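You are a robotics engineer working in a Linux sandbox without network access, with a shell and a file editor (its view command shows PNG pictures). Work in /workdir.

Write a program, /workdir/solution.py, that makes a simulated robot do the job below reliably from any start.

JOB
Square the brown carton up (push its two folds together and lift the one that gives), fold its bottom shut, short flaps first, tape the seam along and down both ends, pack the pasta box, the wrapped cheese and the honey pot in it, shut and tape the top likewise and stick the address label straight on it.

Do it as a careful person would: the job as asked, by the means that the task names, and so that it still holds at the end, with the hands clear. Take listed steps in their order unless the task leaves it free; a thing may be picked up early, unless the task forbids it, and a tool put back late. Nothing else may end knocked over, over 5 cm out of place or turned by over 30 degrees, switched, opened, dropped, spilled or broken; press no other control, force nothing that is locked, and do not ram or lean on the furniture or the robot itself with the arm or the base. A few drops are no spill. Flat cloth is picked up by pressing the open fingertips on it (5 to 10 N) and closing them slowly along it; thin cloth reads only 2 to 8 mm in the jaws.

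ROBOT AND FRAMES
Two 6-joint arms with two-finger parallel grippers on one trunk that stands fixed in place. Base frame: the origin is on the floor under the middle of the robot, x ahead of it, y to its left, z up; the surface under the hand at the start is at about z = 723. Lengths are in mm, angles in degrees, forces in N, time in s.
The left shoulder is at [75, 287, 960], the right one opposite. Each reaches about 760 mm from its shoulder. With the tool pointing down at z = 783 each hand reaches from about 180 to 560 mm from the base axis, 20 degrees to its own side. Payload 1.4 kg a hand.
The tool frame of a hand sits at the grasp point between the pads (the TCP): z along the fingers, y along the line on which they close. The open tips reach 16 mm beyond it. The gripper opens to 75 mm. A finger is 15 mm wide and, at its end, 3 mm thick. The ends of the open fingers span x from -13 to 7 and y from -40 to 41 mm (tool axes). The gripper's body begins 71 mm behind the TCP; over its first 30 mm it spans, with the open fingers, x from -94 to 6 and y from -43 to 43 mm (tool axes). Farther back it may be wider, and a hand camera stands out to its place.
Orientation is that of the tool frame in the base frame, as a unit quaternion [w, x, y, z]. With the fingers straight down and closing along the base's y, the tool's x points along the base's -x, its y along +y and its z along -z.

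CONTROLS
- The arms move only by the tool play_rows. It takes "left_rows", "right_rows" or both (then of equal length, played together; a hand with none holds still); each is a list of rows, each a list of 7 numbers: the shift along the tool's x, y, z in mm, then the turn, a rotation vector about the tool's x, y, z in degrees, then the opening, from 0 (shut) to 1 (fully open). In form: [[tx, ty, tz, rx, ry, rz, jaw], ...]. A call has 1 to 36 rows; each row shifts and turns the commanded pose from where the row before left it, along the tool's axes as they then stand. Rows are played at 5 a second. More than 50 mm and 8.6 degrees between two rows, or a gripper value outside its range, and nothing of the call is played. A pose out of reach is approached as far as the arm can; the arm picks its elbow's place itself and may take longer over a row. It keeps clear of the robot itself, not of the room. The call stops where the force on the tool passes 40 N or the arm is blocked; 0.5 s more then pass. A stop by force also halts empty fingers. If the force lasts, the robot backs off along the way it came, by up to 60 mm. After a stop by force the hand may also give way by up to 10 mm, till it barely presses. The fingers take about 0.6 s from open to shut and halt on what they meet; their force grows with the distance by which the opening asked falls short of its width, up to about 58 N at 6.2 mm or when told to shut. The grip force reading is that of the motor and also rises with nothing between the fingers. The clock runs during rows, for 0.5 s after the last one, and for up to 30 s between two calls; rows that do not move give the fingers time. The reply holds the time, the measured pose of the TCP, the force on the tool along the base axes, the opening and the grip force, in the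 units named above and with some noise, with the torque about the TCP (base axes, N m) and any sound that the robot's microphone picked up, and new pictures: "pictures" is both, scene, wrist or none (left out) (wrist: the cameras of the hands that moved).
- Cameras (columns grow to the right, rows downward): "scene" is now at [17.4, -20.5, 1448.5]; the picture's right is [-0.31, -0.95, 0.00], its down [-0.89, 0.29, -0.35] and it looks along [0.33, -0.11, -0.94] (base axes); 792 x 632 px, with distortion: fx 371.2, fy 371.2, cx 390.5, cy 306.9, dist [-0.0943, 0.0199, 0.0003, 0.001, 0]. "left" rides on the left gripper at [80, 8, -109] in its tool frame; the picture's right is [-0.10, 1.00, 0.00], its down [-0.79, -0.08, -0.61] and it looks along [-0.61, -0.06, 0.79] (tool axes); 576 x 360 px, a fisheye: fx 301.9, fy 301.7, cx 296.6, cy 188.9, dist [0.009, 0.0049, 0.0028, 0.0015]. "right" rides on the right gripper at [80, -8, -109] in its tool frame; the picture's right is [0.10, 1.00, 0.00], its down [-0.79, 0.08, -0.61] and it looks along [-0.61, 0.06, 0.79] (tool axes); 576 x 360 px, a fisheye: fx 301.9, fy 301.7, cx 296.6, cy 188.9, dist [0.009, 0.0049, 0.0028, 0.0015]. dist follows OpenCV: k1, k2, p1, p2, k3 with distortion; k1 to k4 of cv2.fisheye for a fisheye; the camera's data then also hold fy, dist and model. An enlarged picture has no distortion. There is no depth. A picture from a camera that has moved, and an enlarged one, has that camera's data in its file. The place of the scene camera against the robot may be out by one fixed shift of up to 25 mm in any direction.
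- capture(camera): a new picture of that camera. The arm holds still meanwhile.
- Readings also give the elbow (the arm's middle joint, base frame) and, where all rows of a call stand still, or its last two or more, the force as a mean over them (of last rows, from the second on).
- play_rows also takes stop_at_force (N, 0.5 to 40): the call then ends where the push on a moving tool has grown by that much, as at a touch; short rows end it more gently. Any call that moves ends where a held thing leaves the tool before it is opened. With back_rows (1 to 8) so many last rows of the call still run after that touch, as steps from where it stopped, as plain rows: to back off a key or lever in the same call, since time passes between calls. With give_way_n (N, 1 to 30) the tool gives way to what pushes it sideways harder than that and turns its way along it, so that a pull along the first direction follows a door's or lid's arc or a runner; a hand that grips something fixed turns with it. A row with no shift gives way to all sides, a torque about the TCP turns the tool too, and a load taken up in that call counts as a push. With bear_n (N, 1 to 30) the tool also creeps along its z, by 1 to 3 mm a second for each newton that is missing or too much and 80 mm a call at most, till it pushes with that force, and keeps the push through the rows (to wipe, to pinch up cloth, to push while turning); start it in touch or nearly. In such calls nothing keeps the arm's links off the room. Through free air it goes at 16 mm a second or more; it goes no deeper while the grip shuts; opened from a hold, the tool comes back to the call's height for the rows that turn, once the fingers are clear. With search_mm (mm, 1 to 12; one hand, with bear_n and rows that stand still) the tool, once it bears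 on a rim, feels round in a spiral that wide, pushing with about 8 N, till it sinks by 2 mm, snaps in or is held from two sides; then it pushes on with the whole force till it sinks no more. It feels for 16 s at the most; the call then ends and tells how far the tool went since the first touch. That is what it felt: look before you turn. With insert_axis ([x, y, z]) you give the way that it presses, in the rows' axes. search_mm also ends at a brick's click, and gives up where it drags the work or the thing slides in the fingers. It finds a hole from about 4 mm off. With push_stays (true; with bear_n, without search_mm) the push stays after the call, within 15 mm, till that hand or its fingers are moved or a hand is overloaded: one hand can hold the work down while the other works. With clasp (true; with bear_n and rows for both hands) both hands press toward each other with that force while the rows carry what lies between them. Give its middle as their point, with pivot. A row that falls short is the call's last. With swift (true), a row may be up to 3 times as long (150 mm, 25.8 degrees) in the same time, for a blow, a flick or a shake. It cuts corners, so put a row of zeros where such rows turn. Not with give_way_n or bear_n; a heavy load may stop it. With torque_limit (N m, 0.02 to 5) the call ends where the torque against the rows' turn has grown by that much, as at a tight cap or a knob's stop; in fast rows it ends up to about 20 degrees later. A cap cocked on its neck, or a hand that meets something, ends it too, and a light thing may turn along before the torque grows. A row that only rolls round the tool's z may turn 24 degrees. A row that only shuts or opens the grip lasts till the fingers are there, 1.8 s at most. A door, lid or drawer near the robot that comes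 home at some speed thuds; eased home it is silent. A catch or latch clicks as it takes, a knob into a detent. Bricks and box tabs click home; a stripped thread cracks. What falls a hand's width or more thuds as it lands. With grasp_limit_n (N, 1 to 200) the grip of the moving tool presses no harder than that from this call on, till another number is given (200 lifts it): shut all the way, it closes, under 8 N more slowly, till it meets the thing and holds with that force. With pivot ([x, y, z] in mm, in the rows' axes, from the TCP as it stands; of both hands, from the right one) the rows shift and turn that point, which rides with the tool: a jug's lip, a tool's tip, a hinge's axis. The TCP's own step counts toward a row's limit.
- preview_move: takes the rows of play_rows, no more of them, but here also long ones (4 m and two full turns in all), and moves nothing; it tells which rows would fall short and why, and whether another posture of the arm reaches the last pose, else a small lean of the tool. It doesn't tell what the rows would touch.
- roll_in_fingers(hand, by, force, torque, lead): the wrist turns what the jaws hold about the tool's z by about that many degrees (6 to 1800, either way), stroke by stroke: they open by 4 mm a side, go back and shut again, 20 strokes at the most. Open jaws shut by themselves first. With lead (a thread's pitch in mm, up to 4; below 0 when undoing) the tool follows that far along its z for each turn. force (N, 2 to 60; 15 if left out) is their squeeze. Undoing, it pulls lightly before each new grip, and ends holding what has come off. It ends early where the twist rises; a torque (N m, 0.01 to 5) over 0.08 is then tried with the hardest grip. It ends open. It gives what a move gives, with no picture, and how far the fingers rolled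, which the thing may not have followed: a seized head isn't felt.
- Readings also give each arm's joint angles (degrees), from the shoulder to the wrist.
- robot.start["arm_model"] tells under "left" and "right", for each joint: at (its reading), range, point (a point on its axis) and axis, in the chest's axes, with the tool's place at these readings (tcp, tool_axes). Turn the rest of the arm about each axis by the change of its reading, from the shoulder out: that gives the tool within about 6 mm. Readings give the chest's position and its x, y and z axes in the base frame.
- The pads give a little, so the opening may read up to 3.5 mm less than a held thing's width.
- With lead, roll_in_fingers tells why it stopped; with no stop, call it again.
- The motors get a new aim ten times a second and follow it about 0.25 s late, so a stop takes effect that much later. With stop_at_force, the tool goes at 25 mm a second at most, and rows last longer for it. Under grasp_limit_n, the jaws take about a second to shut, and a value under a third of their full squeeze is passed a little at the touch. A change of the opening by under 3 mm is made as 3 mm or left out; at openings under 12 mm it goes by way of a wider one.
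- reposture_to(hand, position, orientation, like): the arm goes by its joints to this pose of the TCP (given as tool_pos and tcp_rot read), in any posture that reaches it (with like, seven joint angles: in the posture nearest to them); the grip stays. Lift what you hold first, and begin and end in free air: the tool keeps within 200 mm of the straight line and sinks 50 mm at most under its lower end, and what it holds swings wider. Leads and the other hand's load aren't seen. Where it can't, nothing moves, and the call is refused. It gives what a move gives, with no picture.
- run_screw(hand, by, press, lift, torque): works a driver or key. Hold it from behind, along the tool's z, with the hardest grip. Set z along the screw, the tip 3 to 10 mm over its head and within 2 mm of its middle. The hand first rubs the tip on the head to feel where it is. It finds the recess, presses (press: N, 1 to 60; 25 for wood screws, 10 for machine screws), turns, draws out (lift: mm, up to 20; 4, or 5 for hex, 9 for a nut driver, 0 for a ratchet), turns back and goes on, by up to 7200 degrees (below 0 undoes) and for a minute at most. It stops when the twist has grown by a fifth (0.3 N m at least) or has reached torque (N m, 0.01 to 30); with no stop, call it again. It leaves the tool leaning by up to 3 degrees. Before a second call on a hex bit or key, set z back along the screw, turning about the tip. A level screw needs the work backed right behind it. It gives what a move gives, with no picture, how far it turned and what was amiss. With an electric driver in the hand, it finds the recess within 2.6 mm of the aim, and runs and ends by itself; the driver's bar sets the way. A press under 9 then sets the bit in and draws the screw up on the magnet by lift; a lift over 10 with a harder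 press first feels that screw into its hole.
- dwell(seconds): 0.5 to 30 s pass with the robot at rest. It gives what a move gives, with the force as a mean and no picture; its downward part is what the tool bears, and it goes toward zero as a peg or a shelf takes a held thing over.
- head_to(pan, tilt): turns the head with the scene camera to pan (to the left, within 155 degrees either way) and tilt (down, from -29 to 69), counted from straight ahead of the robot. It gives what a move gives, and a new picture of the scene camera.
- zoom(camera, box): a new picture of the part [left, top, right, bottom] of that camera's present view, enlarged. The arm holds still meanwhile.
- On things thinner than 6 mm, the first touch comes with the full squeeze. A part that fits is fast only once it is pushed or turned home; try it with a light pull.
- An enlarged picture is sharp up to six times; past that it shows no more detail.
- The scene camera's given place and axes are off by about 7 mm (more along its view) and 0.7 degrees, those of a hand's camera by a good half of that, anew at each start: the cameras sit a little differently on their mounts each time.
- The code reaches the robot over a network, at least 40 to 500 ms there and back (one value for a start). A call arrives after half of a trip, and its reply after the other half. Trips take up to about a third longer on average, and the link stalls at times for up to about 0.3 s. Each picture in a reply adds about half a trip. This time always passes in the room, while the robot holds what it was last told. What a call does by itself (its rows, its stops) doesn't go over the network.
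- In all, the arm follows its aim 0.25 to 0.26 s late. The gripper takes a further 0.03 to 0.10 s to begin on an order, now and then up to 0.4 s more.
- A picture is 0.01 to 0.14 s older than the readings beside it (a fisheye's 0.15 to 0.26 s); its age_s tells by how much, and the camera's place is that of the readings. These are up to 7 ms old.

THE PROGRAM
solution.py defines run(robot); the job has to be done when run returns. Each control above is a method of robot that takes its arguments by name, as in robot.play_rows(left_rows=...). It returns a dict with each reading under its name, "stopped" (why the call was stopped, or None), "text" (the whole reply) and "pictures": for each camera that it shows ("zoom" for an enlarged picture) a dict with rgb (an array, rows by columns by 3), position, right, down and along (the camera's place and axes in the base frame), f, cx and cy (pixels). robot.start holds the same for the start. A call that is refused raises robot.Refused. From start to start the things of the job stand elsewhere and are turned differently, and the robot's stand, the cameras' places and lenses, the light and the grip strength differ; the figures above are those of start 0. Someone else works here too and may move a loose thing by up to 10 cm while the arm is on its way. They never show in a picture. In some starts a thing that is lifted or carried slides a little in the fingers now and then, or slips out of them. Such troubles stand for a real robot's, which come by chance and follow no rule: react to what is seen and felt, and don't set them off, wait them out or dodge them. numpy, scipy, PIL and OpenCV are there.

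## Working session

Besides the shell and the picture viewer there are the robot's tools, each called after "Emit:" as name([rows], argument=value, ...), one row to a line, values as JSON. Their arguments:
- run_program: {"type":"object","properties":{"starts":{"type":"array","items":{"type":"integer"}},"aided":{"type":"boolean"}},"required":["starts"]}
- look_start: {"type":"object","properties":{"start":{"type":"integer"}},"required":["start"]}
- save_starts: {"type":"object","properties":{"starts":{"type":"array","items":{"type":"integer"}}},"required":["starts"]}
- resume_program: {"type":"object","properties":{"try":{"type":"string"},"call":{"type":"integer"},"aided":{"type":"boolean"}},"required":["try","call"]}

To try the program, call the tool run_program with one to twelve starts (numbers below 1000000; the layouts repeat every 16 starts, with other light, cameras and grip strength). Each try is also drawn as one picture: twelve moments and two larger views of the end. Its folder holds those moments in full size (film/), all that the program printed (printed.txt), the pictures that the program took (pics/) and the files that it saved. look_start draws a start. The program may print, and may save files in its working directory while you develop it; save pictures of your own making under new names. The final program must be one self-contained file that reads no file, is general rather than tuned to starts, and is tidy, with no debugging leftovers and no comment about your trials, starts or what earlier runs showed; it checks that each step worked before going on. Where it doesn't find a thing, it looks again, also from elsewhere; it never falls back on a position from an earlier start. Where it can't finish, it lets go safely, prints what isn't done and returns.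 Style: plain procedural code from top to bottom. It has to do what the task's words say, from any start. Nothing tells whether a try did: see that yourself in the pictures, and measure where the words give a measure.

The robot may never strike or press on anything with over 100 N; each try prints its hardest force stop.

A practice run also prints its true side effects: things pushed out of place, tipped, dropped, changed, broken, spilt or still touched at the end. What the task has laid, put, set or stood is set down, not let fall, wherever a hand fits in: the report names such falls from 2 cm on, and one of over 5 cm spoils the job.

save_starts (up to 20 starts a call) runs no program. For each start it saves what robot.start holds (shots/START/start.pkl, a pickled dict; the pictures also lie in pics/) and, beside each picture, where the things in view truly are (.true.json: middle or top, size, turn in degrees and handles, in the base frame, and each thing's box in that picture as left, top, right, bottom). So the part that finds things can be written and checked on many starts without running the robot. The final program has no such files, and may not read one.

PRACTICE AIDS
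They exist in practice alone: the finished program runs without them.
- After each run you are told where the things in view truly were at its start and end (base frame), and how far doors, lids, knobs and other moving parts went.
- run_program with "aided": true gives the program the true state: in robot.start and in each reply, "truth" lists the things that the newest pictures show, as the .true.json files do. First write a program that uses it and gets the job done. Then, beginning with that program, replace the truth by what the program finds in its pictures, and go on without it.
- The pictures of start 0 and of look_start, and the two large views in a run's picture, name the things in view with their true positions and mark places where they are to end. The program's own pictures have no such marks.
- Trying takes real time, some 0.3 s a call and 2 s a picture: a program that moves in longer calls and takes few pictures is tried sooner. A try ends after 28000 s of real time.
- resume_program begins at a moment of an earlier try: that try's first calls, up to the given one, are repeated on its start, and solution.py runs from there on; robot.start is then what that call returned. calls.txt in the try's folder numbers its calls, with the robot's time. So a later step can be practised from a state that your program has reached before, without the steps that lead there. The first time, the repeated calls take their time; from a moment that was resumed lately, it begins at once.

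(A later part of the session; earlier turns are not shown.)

```bash
cd /workdir && wc -l src/*.py && cat src/h_turn.py
```

```text
   187 src/a_geometry.py
   352 src/b_motion.py
   328 src/c_seeing.py
   146 src/d_calibrate.py
   154 src/e_carton.py
   153 src/f_look.py
   234 src/g_square.py
   158 src/h_turn.py
    99 src/i_flaps.py
   309 src/j_tape.py
    70 src/k_flip.py
   315 src/l_pack.py
    39 src/m_top.py
   115 src/n_label.py
    74 src/y_run.py
  2733 total
# ---------------------------------------------------------------- turning the carton

PINCH = vec(3, 0, 16)


def flap_grip(hand, carton, flap, offset, slant):
    """A pinch on a flap, in the carton's own frame. The fingers come slanting from the hand's side, their roots clear of its edge."""
    middle, own, half = boards(carton)[flap]
    out, along, _ = own.T
    inward = along * np.sign(-SIDE[hand] * along[1])
    axes = frame(inward * sin(slant) - out * cos(slant), np.cross(out, inward))
    place = middle + out * (half[0] - np.clip(86 * cos(slant) - 13, 19, 28)) + inward * offset
    return carton["axes"].T @ (place - carton["middle"]), carton["axes"].T @ axes


def gripping(carton, grip, up=0, jaw=0):
    return way(carton["middle"] + carton["axes"] @ grip[0] + Z * up, carton["axes"] @ grip[1], jaw, PINCH)


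def drawn_back(point, distance, up=0, **changes):
    return shifted(point, Z * up - point["axes"][:, 2] * distance, **changes)


def camera_room(hand, carton, point):
    """How far the hand's camera stays from the carton."""
    camera = carried(hand_balls(hand, 0)[:3], point["place"] - point["axes"] @ point["at"], point["axes"])
    return gap_to_solids(camera, boards(carton).values())


def tumble_ways(carton, flap, place, yaw, hand, offset, slant, dip):
    """Way points for standing a lying carton on its far end: to reach its flap, to pinch it, to carry it and to leave it."""
    grip, middle = flap_grip(hand, carton, flap, offset, slant), carton["middle"]
    old_yaw = heading(boards(carton)[flap][1][:, 0]) + 180
    ahead, across = turn(Z * old_yaw)[:, :2].T
    edge = vec(*middle[:2], MAT_Z) + ahead * max(ahead @ (m - middle) + np.abs(ahead @ a) @ half for m, a, half in boards(carton).values())

    def tilted(angle):
        return moved(carton, edge + turn(across * angle) @ (middle - edge), turn(across * angle))

    dipped = gripping(tilted(dip), grip)["axes"]
    pinch = [{**gripping(tilted(dip * part), grip, jaw=jaw), "axes": dipped} for part, jaw in ((0, 50), (0.5, 20), (0.7, 0))]
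    poses = [moved(carton, tilted(dip)["middle"] + (place - tilted(dip)["middle"]) * min(1, 1.3 * t),
                   turn(Z * wrapped(yaw - old_yaw) * t) @ turn(across * (dip + (90 - dip) * t))) for t in np.linspace(0, 1, 6)]
    carry, end = [gripping(pose, grip, 30) for pose in poses], gripping(poses[-1], grip)
    leave = [{**end, "jaw": 30}, drawn_back(end, 25, 40, jaw=30), drawn_back(end, 60, 45, jaw=30)]
    return [drawn_back(pinch[0], 75), pinch[0]], pinch[1:], carry + [end], leave


def plan_tumble(carton, flap, place, yaw):
    """The hand and the way points that suit a tumble best; nothing if the flap is out of reach."""
    def worth(choice):
        ways = sum(tumble_ways(carton, flap, place, yaw, *choice), [])
        held = gripping(carton, flap_grip(choice[0], carton, flap, *choice[1:3]))
        return min(ease(choice[0], ways, surroundings()), camera_room(choice[0], carton, held))

    edge, leans = boards(carton)[flap][2][1] - 117, ((60, 15), (60, 25), (65, 15), (65, 25), (60, 35), (65, 35), (70, 25), (70, 35))
    choices = [(hand, offset - edge, slant, dip) for slant, dip in leans for offset in (-10, -35, -60) for hand in SIDE]
    choice, value = choose(choices, worth, 3.5)
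    #D print('  tumble', choice, round(value))
    return (choice[0], *tumble_ways(carton, flap, place, yaw, *choice)) if value >= 0 else None


def tumble(hand, reach, pinch, carry, leave):
    """Takes the lying carton by the flap at its upper near edge and stands it on its far end."""
    travel(hand, reach[0])
    check_place()
    settle(hand, within=2)
    move({hand: reach[1:]}, mm=12)
    move({hand: pinch}, mm=6, deg=3, grasp_limit_n=30, rest=0.6)
    #D tell('pinch', read_gap(hand), off(hand)); shot('pinch', where(hand), 130)
    if not 0.8 < read_gap(hand) < 9:
        move({hand: pinch[::-1] + reach[::-1]}, mm=8)
        raise Trouble("the carton's flap is not caught")
    move({hand: carry[:-1]}, mm=15, deg=4, rest=0.6)
    settle(hand, within=3)
    #D tell('carried', read_gap(hand), off(hand))
    move({hand: carry[-1:]}, mm=5, rest=0.4)
    move({hand: leave[:1]}, rest=0.6)
    move({hand: leave[1:]}, mm=15)


def stand_on_far_end(place, yaw):
    """Stands the lying carton up, with its seam at the heading if that can be done in one go."""
    carton = WORLD["carton"]
    side = max(range(4), key=lambda side: wall(carton, side)[0][2])
    across = 90 * (side in (LEFT, RIGHT))
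    yaw = yaw if abs(yaw - across) < 30 else across
    plan = plan_tumble(carton, (side, -1), place, yaw - across)
    if plan:
        tumble(*plan)
        look_at_carton(flipped(carton, place, yaw), shear=4, or_else=[carton], anyhow=True)
    elif across and abs(yaw_of(carton)) < 35:
        lean_tube(carry_tube(take_tube(carton)), 96)
    else:
        raise Trouble("the carton's flap is out of reach")


def true_up():
    """Twists the standing carton square by its short flaps."""
    def holding(hand, pitch, shear, up, jaw):
        middle, own, half = boards(carton)[FAR if hand == "left" else NEAR, 1]
        return way(middle + own[:, 0] * (half[0] - 28) + Z * up, pointing(hand, pitch, yaw=yaw_of(carton) - 90 - shear), jaw, PINCH)

    def move_both(*steps, **options):
        move({hand: [holding(hand, pitch, *step) for step in steps] for hand in SIDE}, **options)

    beyond = 0
    for _ in range(4):
        carton = WORLD["carton"]
        shear = carton["shear"]
        if abs(shear) < 2.5 or carton["upper"].max() > 25:
            return
        beyond -= 0.5 * shear
        pitch = choose((14, 20, 26, 32), lambda pitch: min(ease(hand, [holding(hand, pitch, shear, 55, 40)]) for hand in SIDE), 4)[0]
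        for hand in SIDE:
            travel(hand, holding(hand, pitch, shear, 55, 40), rest=0)
        check_place()
        settle(*SIDE, within=2)
        move_both((shear, 0, 40), mm=12, rest=0.4)
        move_both((shear, 0, 0), grasp_limit_n=30, rest=0.8)
        move_both((shear, 7, 0), (beyond, 7, 0), mm=4, deg=2, rest=3)
        #D tell('twist', beyond, read_gap('left'), read_gap('right'), off('left'), off('right'))
        move_both((0, 7, 0), (0, 0, 0), mm=4, deg=2, rest=0.4)
        move_both((0, 0, 30), rest=0.6)
        move_both((0, 55, 30), mm=14)
        look_at_carton({**carton, "shear": shear / 2}, shear=4)


def swing_round(place, yaw):
    """Lifts the standing carton by a long flap and sets it down at a place, with its seam at a heading."""
    carton = WORLD["carton"]
    poses = [moved(carton, carton["middle"] + (place - carton["middle"]) * t, turn(Z * 1.04 * (yaw - yaw_of(carton)) * t))
             for t in np.linspace(0, 1, 6)]

    def ways(offset, slant):
        grip = flap_grip("right", carton, (RIGHT, 1), offset, slant)
        first, last = gripping(carton, grip, jaw=40), gripping(poses[-1], grip, jaw=30)
        return [drawn_back(first, 50, 35), first], [gripping(pose, grip, 20) for pose in poses], [last, drawn_back(last, 50, 45)]

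    choice = choose([(offset, slant) for slant in (60, 50, 40) for offset in (-10, -35)], lambda c: ease("right", sum(ways(*c), [])))[0]
    #D print('  swing', choice)
    reach, carry, leave = ways(*choice)
    travel("right", reach[0])
    check_place()
    settle("right", within=2)
    move({"right": reach[1:]}, mm=14)
    move({"right": [aim("right", jaw=0)]}, grasp_limit_n=30, rest=0.6)
    #D tell('pinch', read_gap('right'), off('right'))
    if 0.8 < read_gap("right") < 9:
        move({"right": carry}, mm=15, deg=4, rest=0.6)
        settle("right", within=2)
        move({"right": [{**leave[0], "jaw": 0}]}, mm=5, rest=0.4)
        WORLD["carton"] = poses[-1]
    move({"right": [aim("right", jaw=30)]}, rest=0.6)
    move({"right": [drawn_back(aim("right"), 50, 45)]}, mm=15)
    look_at_carton(or_else=[carton], anyhow=True)
```

```bash
cd /workdir && cat src/g_square.py
```

```text
# ---------------------------------------------------------------- squaring the carton up

ANCHOR, HOOK = vec(7, 3, 16), vec(7, -JAW_SPAN / 2, 16)
# A stance is a hand's pitch, roll and spin; an offset is a place along the folds.
STANCES = {"left": [vec(pitch, roll, spin) for spin in (0, -25, 25) for roll in (25, 15) for pitch in (10, 0, 20, 30)],
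           "right": [vec(pitch, 15, 0) for pitch in (10, 0, 20, 30)]}
OFFSETS = (-10, -25, 10, -40, 25, 40)
CARRYING = {"yaw": -10, "left": vec(15, 22, 0), "right": vec(15, 15, 0)}


def hold_at(base, yaw, **more):
    """How the lying carton is held: the middle of the wall that it lies on, its heading, the hands' stances,
    and how far the right finger is above its usual height and down the wall from the fold."""
    return {**CARRYING, "base": base, "yaw": yaw, "up": 0, "deep": 0, **more}


def lying_tube(hold, angle):
    """The carton on its side, opened by an angle."""
    axes = turn(Z * hold["yaw"]) @ ON_SIDE
    return carton_at(hold["base"] - axes[:, 0] * WIDTH / 2 * cos(angle), axes, shear=angle - 90)


def base_of(tube):
    return vec(*wall(tube, RIGHT)[0][:2], MAT_Z)


def anchor_way(hold, squeeze=0, out=0, up=0):
    """The shut left fingers at the carton's left fold, planted on the mat unless they are up."""
    left = turn(Z * hold["yaw"]) @ Y
    push = -squeeze * left if up else -0.72 * squeeze * left - (5 + 0.3 * squeeze) * Z
    return way(hold["base"] + left * (126 + out) + Z * up, pointing("left", *hold["left"], hold["yaw"]), 0, ANCHOR, push)


def hook_way(hold, angle, squeeze=0, out=0, up=0):
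    """The open right fingers astride the right fold, squeezing it toward the left one."""
    left = turn(Z * hold["yaw"]) @ Y
    tip = hold["base"] - 122 * left + 3.4 * Z + (160 - hold["deep"]) * (Z * sin(angle) - left * cos(angle))
    return way(tip - left * out + Z * (up + hold["up"]), pointing("right", *hold["right"], hold["yaw"]), JAW_SPAN, HOOK,
               squeeze * unit(hold["base"] + 122 * left - tip))


def flat_hold(flat, offset, **stances):
    return hold_at(flat["place"] + flat["axes"] @ vec(offset, 80, 0), flat["yaw"], **stances)


def raised(hold, angle):
    """The right hand pitches ahead as it goes up."""
    return {**hold, "right": hold["right"] + X * angle / 10}


def fold_stance(hand, flat, offset):
    """The best stance for a hand at its fold of the flat carton, and how well that suits it."""
    def ways(hold):
        if hand == "left":
            return [anchor_way(hold, 20, out=4), anchor_way(hold, up=45)]
        return [hook_way(hold, 2, 20, out=8, up=-4), hook_way(hold, 27), hook_way(raised(hold, 80), 80)]
    return choose(STANCES[hand], lambda stance: ease(hand, ways(flat_hold(flat, offset, **{hand: stance})), surroundings()))


def shove_flat(flat, hand):
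    """Pushes the flat carton by a flap's edge, away from what stands too close on a hand's side."""
    offset, _ = choose((-70, 70, -90, 90, -115, 115), lambda offset: fold_stance(hand, flat, offset)[1])
    hold = flat_hold(flat, offset, **{hand: fold_stance(hand, flat, offset)[0]})
    start = anchor_way(hold, out=3, up=3) if hand == "left" else hook_way(hold, 2, out=5, up=-5)
    inward = -SIDE[hand] * Y
    travel(hand, shifted(start, 60 * Z))
    move({hand: [shifted(start, 8 * Z)]}, mm=12)
    settle(hand)
    move({hand: [start, shifted(start, 50 * inward), shifted(start, 44 * inward + 10 * Z), shifted(start, 44 * inward + 90 * Z)]}, mm=9)
    park(hand)


def fold_hold(flat, first=0):
    """A hold at the folds that suits both hands, and the hand that has too little room there, if any."""
    offset, _ = choose(np.roll(OFFSETS, -first), lambda offset: min(fold_stance(hand, flat, offset)[1] for hand in SIDE), 6)
    plans = {hand: fold_stance(hand, flat, offset) for hand in SIDE}
    tight = min(SIDE, key=lambda hand: plans[hand][1])
    #D print('  folds', offset, {h: (p[0], round(p[1])) for h, p in plans.items()})
    return flat_hold(flat, offset, left=plans["left"][0], right=plans["right"][0]), tight if plans[tight][1] < 3 else None


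def reach_folds(first):
    """Brings the fingers over the two folds of the flat carton."""
    for _ in range(6):
        flat = WORLD["flat"] = look_at_flat(WORLD["flat"])
        hold, tight = fold_hold(flat, first)
        if tight:
            park()
            shove_flat(flat, tight)
            continue
        travel("left", anchor_way(hold, out=3, up=45), rest=0)
        travel("right", hook_way(hold, 2, out=8, up=40))
        if norm(look_at_flat(flat)["place"] - flat["place"]) < 5:
            return hold
    raise Trouble("the fingers find no room at the carton's folds")


def squeeze_folds(hold, angle, newtons, mm=8):
    """Pushes the folds together with the right one lifted to an angle; gives the span between the fingers."""
    move({"left": [anchor_way(hold, newtons)], "right": [hook_way(hold, angle, newtons)]}, mm=mm, rest=0.4)
    #D tell('sq', hold['up'], angle, newtons, off('left'), off('right'), norm(where("left", ANCHOR) - where("right", HOOK)), force('right'))
    return norm(where("left", ANCHOR) - where("right", HOOK))


def crack_open(hold):
    """Pushes the folds together and lifts the right one; tells whether the carton "opens", "holds" or the finger "slips"."""
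    move({"left": [anchor_way(hold, out=3, up=7)]}, mm=10, rest=0.6)
    settle("left")
    move({"left": [anchor_way(hold, out=2)] * 2, "right": [hook_way(hold, 2, out=8, up=up) for up in (10, 0)]}, mm=12, rest=0.6)
    settle("right", within=0.8)
    span, outcome = squeeze_folds(hold, 2, 7, 5), "slips"
    if span > 389 and span - squeeze_folds(hold, 2, 29) < 22:
        squeeze_folds(hold, 10, 29, 5)
        closer = span - squeeze_folds(hold, 27, 12)
        if 6 < closer < 28:
            return "opens"
        outcome = "holds" if -5 < closer <= 6 else "slips"
        squeeze_folds(hold, 8, 5)
    move({"left": [anchor_way(hold, out=3, up=up) for up in (3, 45)], "right": [hook_way(hold, 2, out=8, up=up) for up in (15, 50)]}, mm=12)
    return outcome


def raise_fold(hold, angle):
    """Lifts the right fold on from an angle till the carton is nearly square; gives the hold."""
    steps = [(now, np.interp(now, (27, 80), (12, 9))) for now in np.linspace(angle, 80, 7)]
    WORLD["carton"] = lying_tube(hold, 60)
    move({"left": [anchor_way(hold, newtons) for _, newtons in steps],
          "right": [hook_way(raised(hold, now), now, newtons) for now, newtons in steps]}, mm=10, rest=0.4)
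    #D tell('open', off('left'), off('right'), force('right'))
    return raised(hold, 80)


def open_flat():
    """Opens the flat carton between the hands; gives their hold.

    It opens best when pushed at its upper layer, so the right finger goes as high as it can without slipping over.
    """
    WORLD["carton"], up = None, -1.0
    for attempt in range(12):
        hold = {**reach_folds(attempt // 3), "up": up}
        outcome = crack_open(hold)
        if outcome == "opens":
            return raise_fold(hold, 32)
        up = wrapped(up + (1.1 if outcome == "holds" else -1.5) + 2, 9) - 2
    raise Trouble("the carton does not open")


def tube_station():
    """Where the carton has room to be leant over and stood up."""
    def room(hold):
        creases = list(itertools.product(range(4), (-1, 1)))
        points = np.vstack([carton_edges(lying_tube(hold, angle), creases)[0] for angle in (80, 136)])
        return gap_to_solids(np.column_stack([points, np.zeros(len(points))]), surroundings())
    return choose([hold_at(vec(x, y, MAT_Z), CARRYING["yaw"]) for y in range(0, -101, -10) for x in (465, 450)], room, 12)[0]


def carry_tube(hold):
    """Slides the carton, squeezed between the hands, to its station, sideways first; gives the hold as the fingers find it there."""
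    station = {**tube_station(), "up": hold["up"], "deep": hold["deep"]}
    steps = [{key: hold[key] + (station[key] - hold[key]) * t for key in hold} for t in np.linspace(0, 1, 5)]
    for step, t in zip(steps, (0, 0.4, 0.8, 1, 1)):
        step["base"][1] = hold["base"][1] + (station["base"][1] - hold["base"][1]) * t
    move({"left": [anchor_way(step, 9, up=10) for step in steps],
          "right": [hook_way(step, 80, 9) for step in steps]}, mm=9, deg=3, rest=0.6)
    anchor, hook = where("left", ANCHOR), where("right", HOOK)
    yaw = heading(anchor - hook) - 90
    #D tell('carried', station['base'], off('left'), off('right'), force('right'), yaw, norm((anchor - hook)[:2]))
    return {**station, "yaw": yaw, "base": vec(*anchor[:2], MAT_Z) - turn(Z * yaw) @ Y * 124}


def lean_tube(hold, angle):
    """Leans the carton's walls past upright for a while, so that they spring back to square."""
    left = turn(Z * hold["yaw"]) @ Y

    def pressed(now):
        return {**hook_way(hold, now), "push": 12 * (left * cos(now) - Z * sin(now)) + 5 * (left * sin(now) + Z * cos(now))}

    move({"left": [anchor_way(hold, out=12, up=14)], "right": [pressed(82)]}, mm=8)
    move({"left": [aim("left", -110 * aim("left")["axes"][:, 2])]})
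    WORLD["carton"] = lying_tube(hold, 85)
    park("left")
    #D tell('alone', off('right'), force('right'))
    move({"right": [pressed(now) for now in np.linspace(82, angle, 7)]}, mm=10)
    wait(14)
    #D tell('leant', angle, off('right'), force('right'))
    move({"right": [hook_way(hold, now, up=5) for now in np.linspace(angle, 85, 7)]}, mm=12)
    move({"right": [aim("right", 60 * Z)]})
    return look_at_carton(lying_tube(hold, 90), shear=8, flaps=3, or_else=[lying_tube(hold, now) for now in (50, 62, 74)])


def take_tube(tube):
    """Takes the open carton between the hands again."""
    hold, angle = hold_at(base_of(tube), yaw_of(tube), deep=15), 90 + tube["shear"]
    travel("left", anchor_way(hold, out=14, up=45), rest=0)
    travel("right", hook_way(hold, angle, out=14, up=50))
    move({"left": [anchor_way(hold, out=14, up=10), anchor_way(hold, 9, up=10)],
          "right": [hook_way(hold, angle, out=14, up=3), hook_way(hold, min(angle, 80), 9)]}, mm=9)
    return hold


def reopen(angle):
    """Opens the carton again when it has sunk back to an angle; gives the hold."""
    hold = {**fold_hold(WORLD["flat"])[0], "up": -9}
    travel("left", anchor_way(hold, out=12, up=45), rest=0)
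    travel("right", hook_way(hold, angle, out=14, up=60))
    move({"left": [anchor_way(hold, out=12, up=5), anchor_way(hold, out=6)],
          "right": [hook_way(hold, angle, out=14, up=up) for up in (10, 0)]}, mm=9)
    if squeeze_folds(hold, angle, 12) < norm(anchor_way(hold)["place"] - hook_way(hold, angle)["place"]) - 24:
        raise Trouble("a finger has slipped over its fold")
    return raise_fold({**hold, "up": -5}, angle + 4)


def take_and_open():
    """Takes the carton between the hands and opens it, however flat it lies; gives the hold."""
    tube = WORLD["carton"]
    if tube and tube["shear"] > -25:
        return take_tube(tube)
    if tube:
        axes = turn(Z * yaw_of(tube))
        WORLD["flat"] = {"place": base_of(tube) - 80 * axes[:, 1], "axes": axes, "yaw": yaw_of(tube)}
    return reopen(90 + tube["shear"]) if tube and tube["shear"] > -83 else open_flat()


def square_up():
    angle = 132
    for _ in range(4):
        shear = lean_tube(carry_tube(take_and_open()), angle)["shear"]
        if shear > -4:
            return
        angle = min(angle - 1.2 * shear, 152)
    if shear < -8:
        raise Trouble("the carton does not stay square")
```

```bash
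cd /workdir && cat src/i_flaps.py src/k_flip.py src/y_run.py src/m_top.py; sed -n 155,160p src/h_turn.py
```

```text
# ---------------------------------------------------------------- folding flaps

def flap_way(carton, side, angle, radius, axes, newtons=0, along=0, sense=1):
    """The shut fingers on an upper flap that stands at an angle, at a radius from its crease.

    With a sense of 1 they push it shut, from outside; with -1 they push it open.
    """
    _, inward, direction, _ = wall(carton, side)
    out, face = Z * cos(angle) + inward * sin(angle), sense * (inward * cos(angle) - Z * sin(angle))
    corner = TIP + vec(8, 3, 0) * np.tanh(4 * face @ axes)
    return way(hinge(carton, side) + direction * along + out * radius - face * BOARD / 2, axes, 0, corner, face * newtons)


def note_flap(side, angle):
    upper = WORLD["carton"]["upper"].copy()
    upper[side] = angle
    WORLD["carton"] = {**WORLD["carton"], "upper": upper}


def reach_flaps(sides, finger):
    """Brings each hand behind its flap. finger(hand, side, angle) gives the way points."""
    starts = {hand: finger(hand, side, min(WORLD["carton"]["upper"][side] - 22, 20)) for hand, side in sides.items()}
    for hand, start in starts.items():
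        travel(hand, shifted(start, 45 * Z + 20 * SIDE[hand] * Y, axes=turn(-12 * SIDE[hand] * X) @ start["axes"]), rest=0)
    check_place()
    move({hand: [start] for hand, start in starts.items()}, rest=0.6)
    settle(*sides, within=2.5)


def angle_at_finger(hand, side):
    arm = where(hand, aim(hand)["at"]) - hinge(WORLD["carton"], side)
    return wrapped(heading((arm[2], arm @ wall(WORLD["carton"], side)[1])) - 90) + 90


def fold_flaps(sides, finger, last):
    """Folds flaps stage by stage, and no farther if one sticks; gives the angle that they have come to."""
    angles = np.arange(last, min(WORLD["carton"]["upper"][side] for side in sides.values()) - 20, -8)[::-1]
    for stage in np.array_split(angles, len(angles) // 4 + 1):
        move({hand: [finger(hand, side, angle) for angle in stage] for hand, side in sides.items()}, mm=12, rest=0.2)
        #D print('    fold', stage[-1], *[(off(hand), round(angle_at_finger(hand, side))) for hand, side in sides.items()])
        if min(angle_at_finger(hand, side) for hand, side in sides.items()) < stage[-1] - 24:
            break
    for side in sides.values():
        note_flap(side, stage[-1])
    #D tell('fold', sides, last)
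    return stage[-1]


def leave_flaps(sides, finger):
    back = {hand: [shifted(finger(hand, side, angle), push=0 * Z) for angle in np.linspace(WORLD["carton"]["upper"][side], 40, 7)]
            for hand, side in sides.items()}
    move({hand: points + [shifted(points[-1], 45 * Z + 25 * SIDE[hand] * Y)] for hand, points in back.items()}, mm=15)


def crease(sides, finger, last, seconds):
    """Folds flaps, one for each hand, and holds them till their creases have set."""
    reach_flaps(sides, finger)
    if fold_flaps(sides, finger, last) == last:
        wait(seconds)
    leave_flaps(sides, finger)


def fold_short_flaps():
    """Folds the short flaps far in, so that they spring back no farther than level."""
    def finger(hand, side, angle):
        axes = pointing(hand, 12, np.interp(angle, (10, 80, 115, 155), (5, 30, 30, 15)), -90, yaw_of(WORLD["carton"]) - 90)
        radius = np.interp(angle, (-20, 20, 70, 115, 150), (62, 58, 70, 61, 54))
        return flap_way(WORLD["carton"], side, angle, radius, axes, np.interp(angle, (-10, 40), (0, 4)))

    for _ in range(3):
        crease({"left": FAR, "right": NEAR}, finger, 160, 22)
        carton = look_at_carton({**WORLD["carton"], "upper": vec(90, 90, 0, 0)}, flaps=(35, 35, 5, 5))
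        if carton["upper"][:2].min() > 82:
            return
    raise Trouble("the short flaps do not stay down")


def long_finger(hand, side, angle):
    axes = pointing(hand, 16 - 6 * SIDE[hand], np.interp(angle, (10, 75), (35, 45)), -20, yaw_of(WORLD["carton"]))
    return flap_way(WORLD["carton"], side, angle, np.interp(angle, (-20, 60), (66, 62)), axes, np.interp(angle, (0, 60), (0, 4)))


def fold_long_flaps():
    for _ in range(3):
        crease({"left": LEFT, "right": RIGHT}, long_finger, 90, 18)
        carton = look_at_carton({**WORLD["carton"], "upper": AJAR}, flaps=(3, 3, 22, 22))
        if carton["upper"][2:].min() > 42:
            return
    raise Trouble("the long flaps do not fold")


def fold_bottom():
    if WORLD["carton"]["upper"][:2].min() < 82:
        stand_up()
        true_up()
        fold_short_flaps()
    if WORLD["carton"]["upper"][2:].max() < 25:
        set_upright(*taping_spot())
    fold_long_flaps()
# ---------------------------------------------------------------- turning the carton over

def fork_ways(grip, yaw, pitch, squeeze=0, out=0):
    """Both open hands on the carton's long walls, each with the tip of its outer finger; grip lies between these tips."""
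    ways = {}
    for hand, s in SIDE.items():
        outward, axes = s * turn(Z * yaw) @ Y, turn(Z * yaw) @ turn(-Y * pitch) @ pointing(hand, 0, 30)
        ways[hand] = way(grip + outward * ((WIDTH + BOARD) / 2 + out), axes, JAW_SPAN, vec(0, s * JAW_SPAN / 2, 16), -squeeze * outward)
    return ways


def move_forks(*steps, **options):
    move({hand: [fork_ways(*step)[hand] for step in steps] for hand in SIDE}, **options)


def stand_on_end(carton):
    """Lifts the carton by its near end, so that it swings down between the fingertips, and sets it on its far end."""
    yaw, seam = yaw_of(carton), carton["axes"][:, 0]
    grip = carton["middle"] - 95 * seam
    end = moved(carton, vec(510, np.clip(grip[1], -20, 40)), turn(Y * 90) @ turn(-Z * yaw))
    down = end["middle"] + 95 * Z
    for hand, point in fork_ways(grip - 30 * seam + 95 * Z, yaw, 45, 0, 45).items():
        travel(hand, point, rest=0)
    check_place()
    move_forks((grip - 15 * seam + 30 * Z, yaw, 58, 0, 26), (grip, yaw, 62, 0, 22), (grip, yaw, 62, 0, 8), mm=14, rest=0.6)
    settle(*SIDE, within=2)
    move_forks((grip, yaw, 62, 12), mm=6, rest=0.4)
    #D tell('fork', off('left'), off('right'))
    arc = [down + vec(reach - 131, 0, np.sqrt(255 ** 2 - reach ** 2) - 219) for reach in (15, 50, 80, 105, 131)]
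    move_forks((arc[0] + 18 * Z, yaw, 45, 12), (arc[0] + 18 * Z, 0, 12, 12), mm=10, deg=3, rest=0.6)
    #D tell('air', off('left'), off('right'))
    move_forks(*[(place, 0, 15, 12) for place in arc], mm=7, rest=0.4)
    #D tell('down', off('left'), off('right'))
    move_forks((down, 0, 15), (down, 0, 15, 0, 20), mm=6)
    move_forks((down + vec(-15, 0, 55), 0, 23, 0, 25), (down + vec(-80, 0, 75), 0, 25, 0, 110))
    return end


def set_upright(place, yaw, leeway=1.0):
    """Brings the carton, however it lies, to stand at a place with its open end up and its seam at a heading."""
    for _ in range(8):
        carton = WORLD["carton"]
        if is_lying(carton):
            stand_on_far_end(place, yaw)
        elif is_shut(carton):
            look_at_carton(stand_on_end(carton), flaps=1, or_else=[carton], anyhow=True)
        elif norm((carton["middle"] - place)[:2]) > 12 * leeway or abs(yaw_of(carton) - yaw) > 3.5 * leeway:
            swing_round(place, yaw)
            leeway *= 1.25
        else:
            return
    raise Trouble("the carton does not get to its place")


def taping_spot():
    """The place and heading at which the carton is shut: there the arm can hold the tape gun nearly upright at its far end."""
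    x, y, _ = WORLD["mat"]
    place = vec(np.clip(x - 88, 406, 422), np.clip(y + 45, -25, 30), 0)
    return place, 13.5 + place[1] / 12


def stand_up():
    """Stands the carton up, bottom uppermost, with a short flap toward each hand."""
    x, y, _ = WORLD["mat"]
    set_upright(vec(np.clip(x - 50, 420, 440), np.clip(0, y - 80, y + 80), 0), 90, 3.5)


def turn_over():
    """Turns the carton from its open flaps onto its taped bottom, by way of its far end."""
    set_upright(*taping_spot())
# ---------------------------------------------------------------- the job

STEPS = (("measuring the arms", calibrate), ("finding the things", survey), ("squaring the carton up", square_up),
         ("standing it up", stand_up), ("folding its bottom shut", fold_bottom), ("taping its bottom", tape_seam),
         ("turning it over", turn_over), ("packing it", pack), ("folding its top shut", fold_top), ("taping its top", tape_seam),
         ("sticking the label on", stick_label))


def back_off(hand):
    """Ends a hand's push, lets go of a flap, and takes the hand up."""
    arm = ARM[hand]
    if has_lost_load(hand):
        WORLD["fallen"].add(arm["load"]["name"])
        arm["load"] = None
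    jaw = 0 if arm["load"] else read_gap(hand) + 15 * (read_gap(hand) > 0.8)
    arm["trim"], here = np.zeros(6), way_at(hand, read_joints(hand), jaw)
    play({hand: [here]}, rest=0.8)
    if here["place"][2] < 960:
        lifts = [drawn_back(here, back, up) for up in (100, 60, 25) for back in (15, 50)]
        move({hand: [choose(lifts, lambda point: ease(hand, [point]), 1)[0]]}, mm=12)


def let_go():
    """Frees both hands after some trouble, and sets down what they hold."""
    for action, hand in itertools.product((back_off, put_back, park), ("right", "left")):
        if action is not put_back or ARM[hand]["load"] and ARM[hand]["load"]["weight"]:
            try:
                action(hand)
            except Trouble as trouble:
                print(f"Trouble while letting go: {trouble}.")


def look_again():
    """Finds the carton after some trouble, whatever has become of it."""
    carton = WORLD["carton"]
    if carton and is_lying(carton) and max(*carton["upper"], *carton["lower"]) < 45:
        hold = hold_at(base_of(carton), yaw_of(carton))
        look_at_carton(shear=8, flaps=3, or_else=[lying_tube(hold, angle) for angle in range(4, 110, 12)], anyhow=True)
    elif carton and is_shut(carton) and not is_lying(carton):
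        tops = [{**carton, "upper": upper} for upper in ((SHUT, AJAR) if WORLD["laid"] < np.inf else (AJAR, SHUT))]
        look_at_carton(tops[0], flaps=0, or_else=tops[1:], anyhow=True)
    elif carton:
        look_at_carton(shear=8, flaps=0 if is_shut(carton) else 20, anyhow=True)


def carry_out(what, step):
    """Does a step of the job, and takes it up again after trouble; tells whether it got done."""
    for attempt in range(5):
        try:
            if attempt:
                look_again()
            step()
            return True
        except Trouble as trouble:
            #D troubled(step, trouble)
            print(f"Trouble while {what}: {trouble}.")
            let_go()
    return False


def begin(robot):
    LINK.update(robot=robot, reading=robot.start)
    for hand in SIDE:
        ARM[hand].update(errors=USUAL_ERRORS, trim=np.zeros(6), load=None, aim={"jaw": JAW_SPAN, "at": TIP})
        take_over(hand)


def run(robot):
    begin(robot)
    for number, (what, step) in enumerate(STEPS):
        if not carry_out(what, step):
            WORLD["undone"] += [what for what, _ in STEPS[number:]]
            break
    print(f"Not done: {', '.join(WORLD['undone'])}." if WORLD["undone"] else "The carton is packed, taped and labelled.")
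# ---------------------------------------------------------------- shutting the top

def fold_near_flap():
    """The near flap has room in front of the goods to be folded far in, so that it stays down."""
    def finger(hand, side, angle):
        radius = np.interp(angle, (-20, 25, 60, 120, 150), (64, 58, 60, 58, 54))
        axes = pointing(hand, np.interp(angle, (110, 155), (14, 8)), 8, 0, yaw_of(WORLD["carton"]))
        return flap_way(WORLD["carton"], side, angle, radius, axes, np.interp(angle, (-10, 40), (0, 4)))

    for _ in range(3):
        before = WORLD["carton"]["upper"]
        crease({"right": NEAR}, finger, 158, 22)
        if look_at_carton({**WORLD["carton"], "upper": vec(before[FAR], 90, *before[2:])}, flaps=(5, 35, 6, 6))["upper"][NEAR] > 82:
            return
    raise Trouble("the near flap does not stay down")


def top_finger(hand, side, angle):
    if side != FAR:
        return long_finger(hand, side, angle)
    axes = pointing(hand, np.interp(angle, (-10, 90), (42, 18)), np.interp(angle, (20, 80), (22, 10)), 0, yaw_of(WORLD["carton"]))
    return flap_way(WORLD["carton"], side, angle, np.interp(angle, (-20, 40), (70, 58)), axes, np.interp(angle, (-10, 40), (0, 4)), -33)


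def fold_top():
    """The goods keep the far flap from being folded far in, so one hand holds it down till a long flap lies on it."""
    if WORLD["carton"]["upper"][NEAR] < 82:
        fold_near_flap()
    for _ in range(3):
        reach_flaps({"right": FAR, "left": LEFT}, top_finger)
        fold_flaps({"right": FAR}, top_finger, 96)
        wait(8)
        fold_flaps({"left": LEFT}, top_finger, 90)
        move({"right": [aim("right", 25 * Z, push=0 * Z), shifted(top_finger("right", FAR, 30), 60 * Z - 50 * X, push=0 * Z)]}, mm=15)
        crease({"right": RIGHT}, top_finger, 90, 18)
        leave_flaps({"left": LEFT}, top_finger)
        if look_at_carton({**WORLD["carton"], "upper": vec(88, 92, 52, 52)}, flaps=(8, 3, 22, 22))["upper"][2:].min() > 42:
            return
    raise Trouble("the top flaps do not fold")
    move({"right": [drawn_back(aim("right"), 50, 45)]}, mm=15)
    look_at_carton(or_else=[carton], anyhow=True)
```

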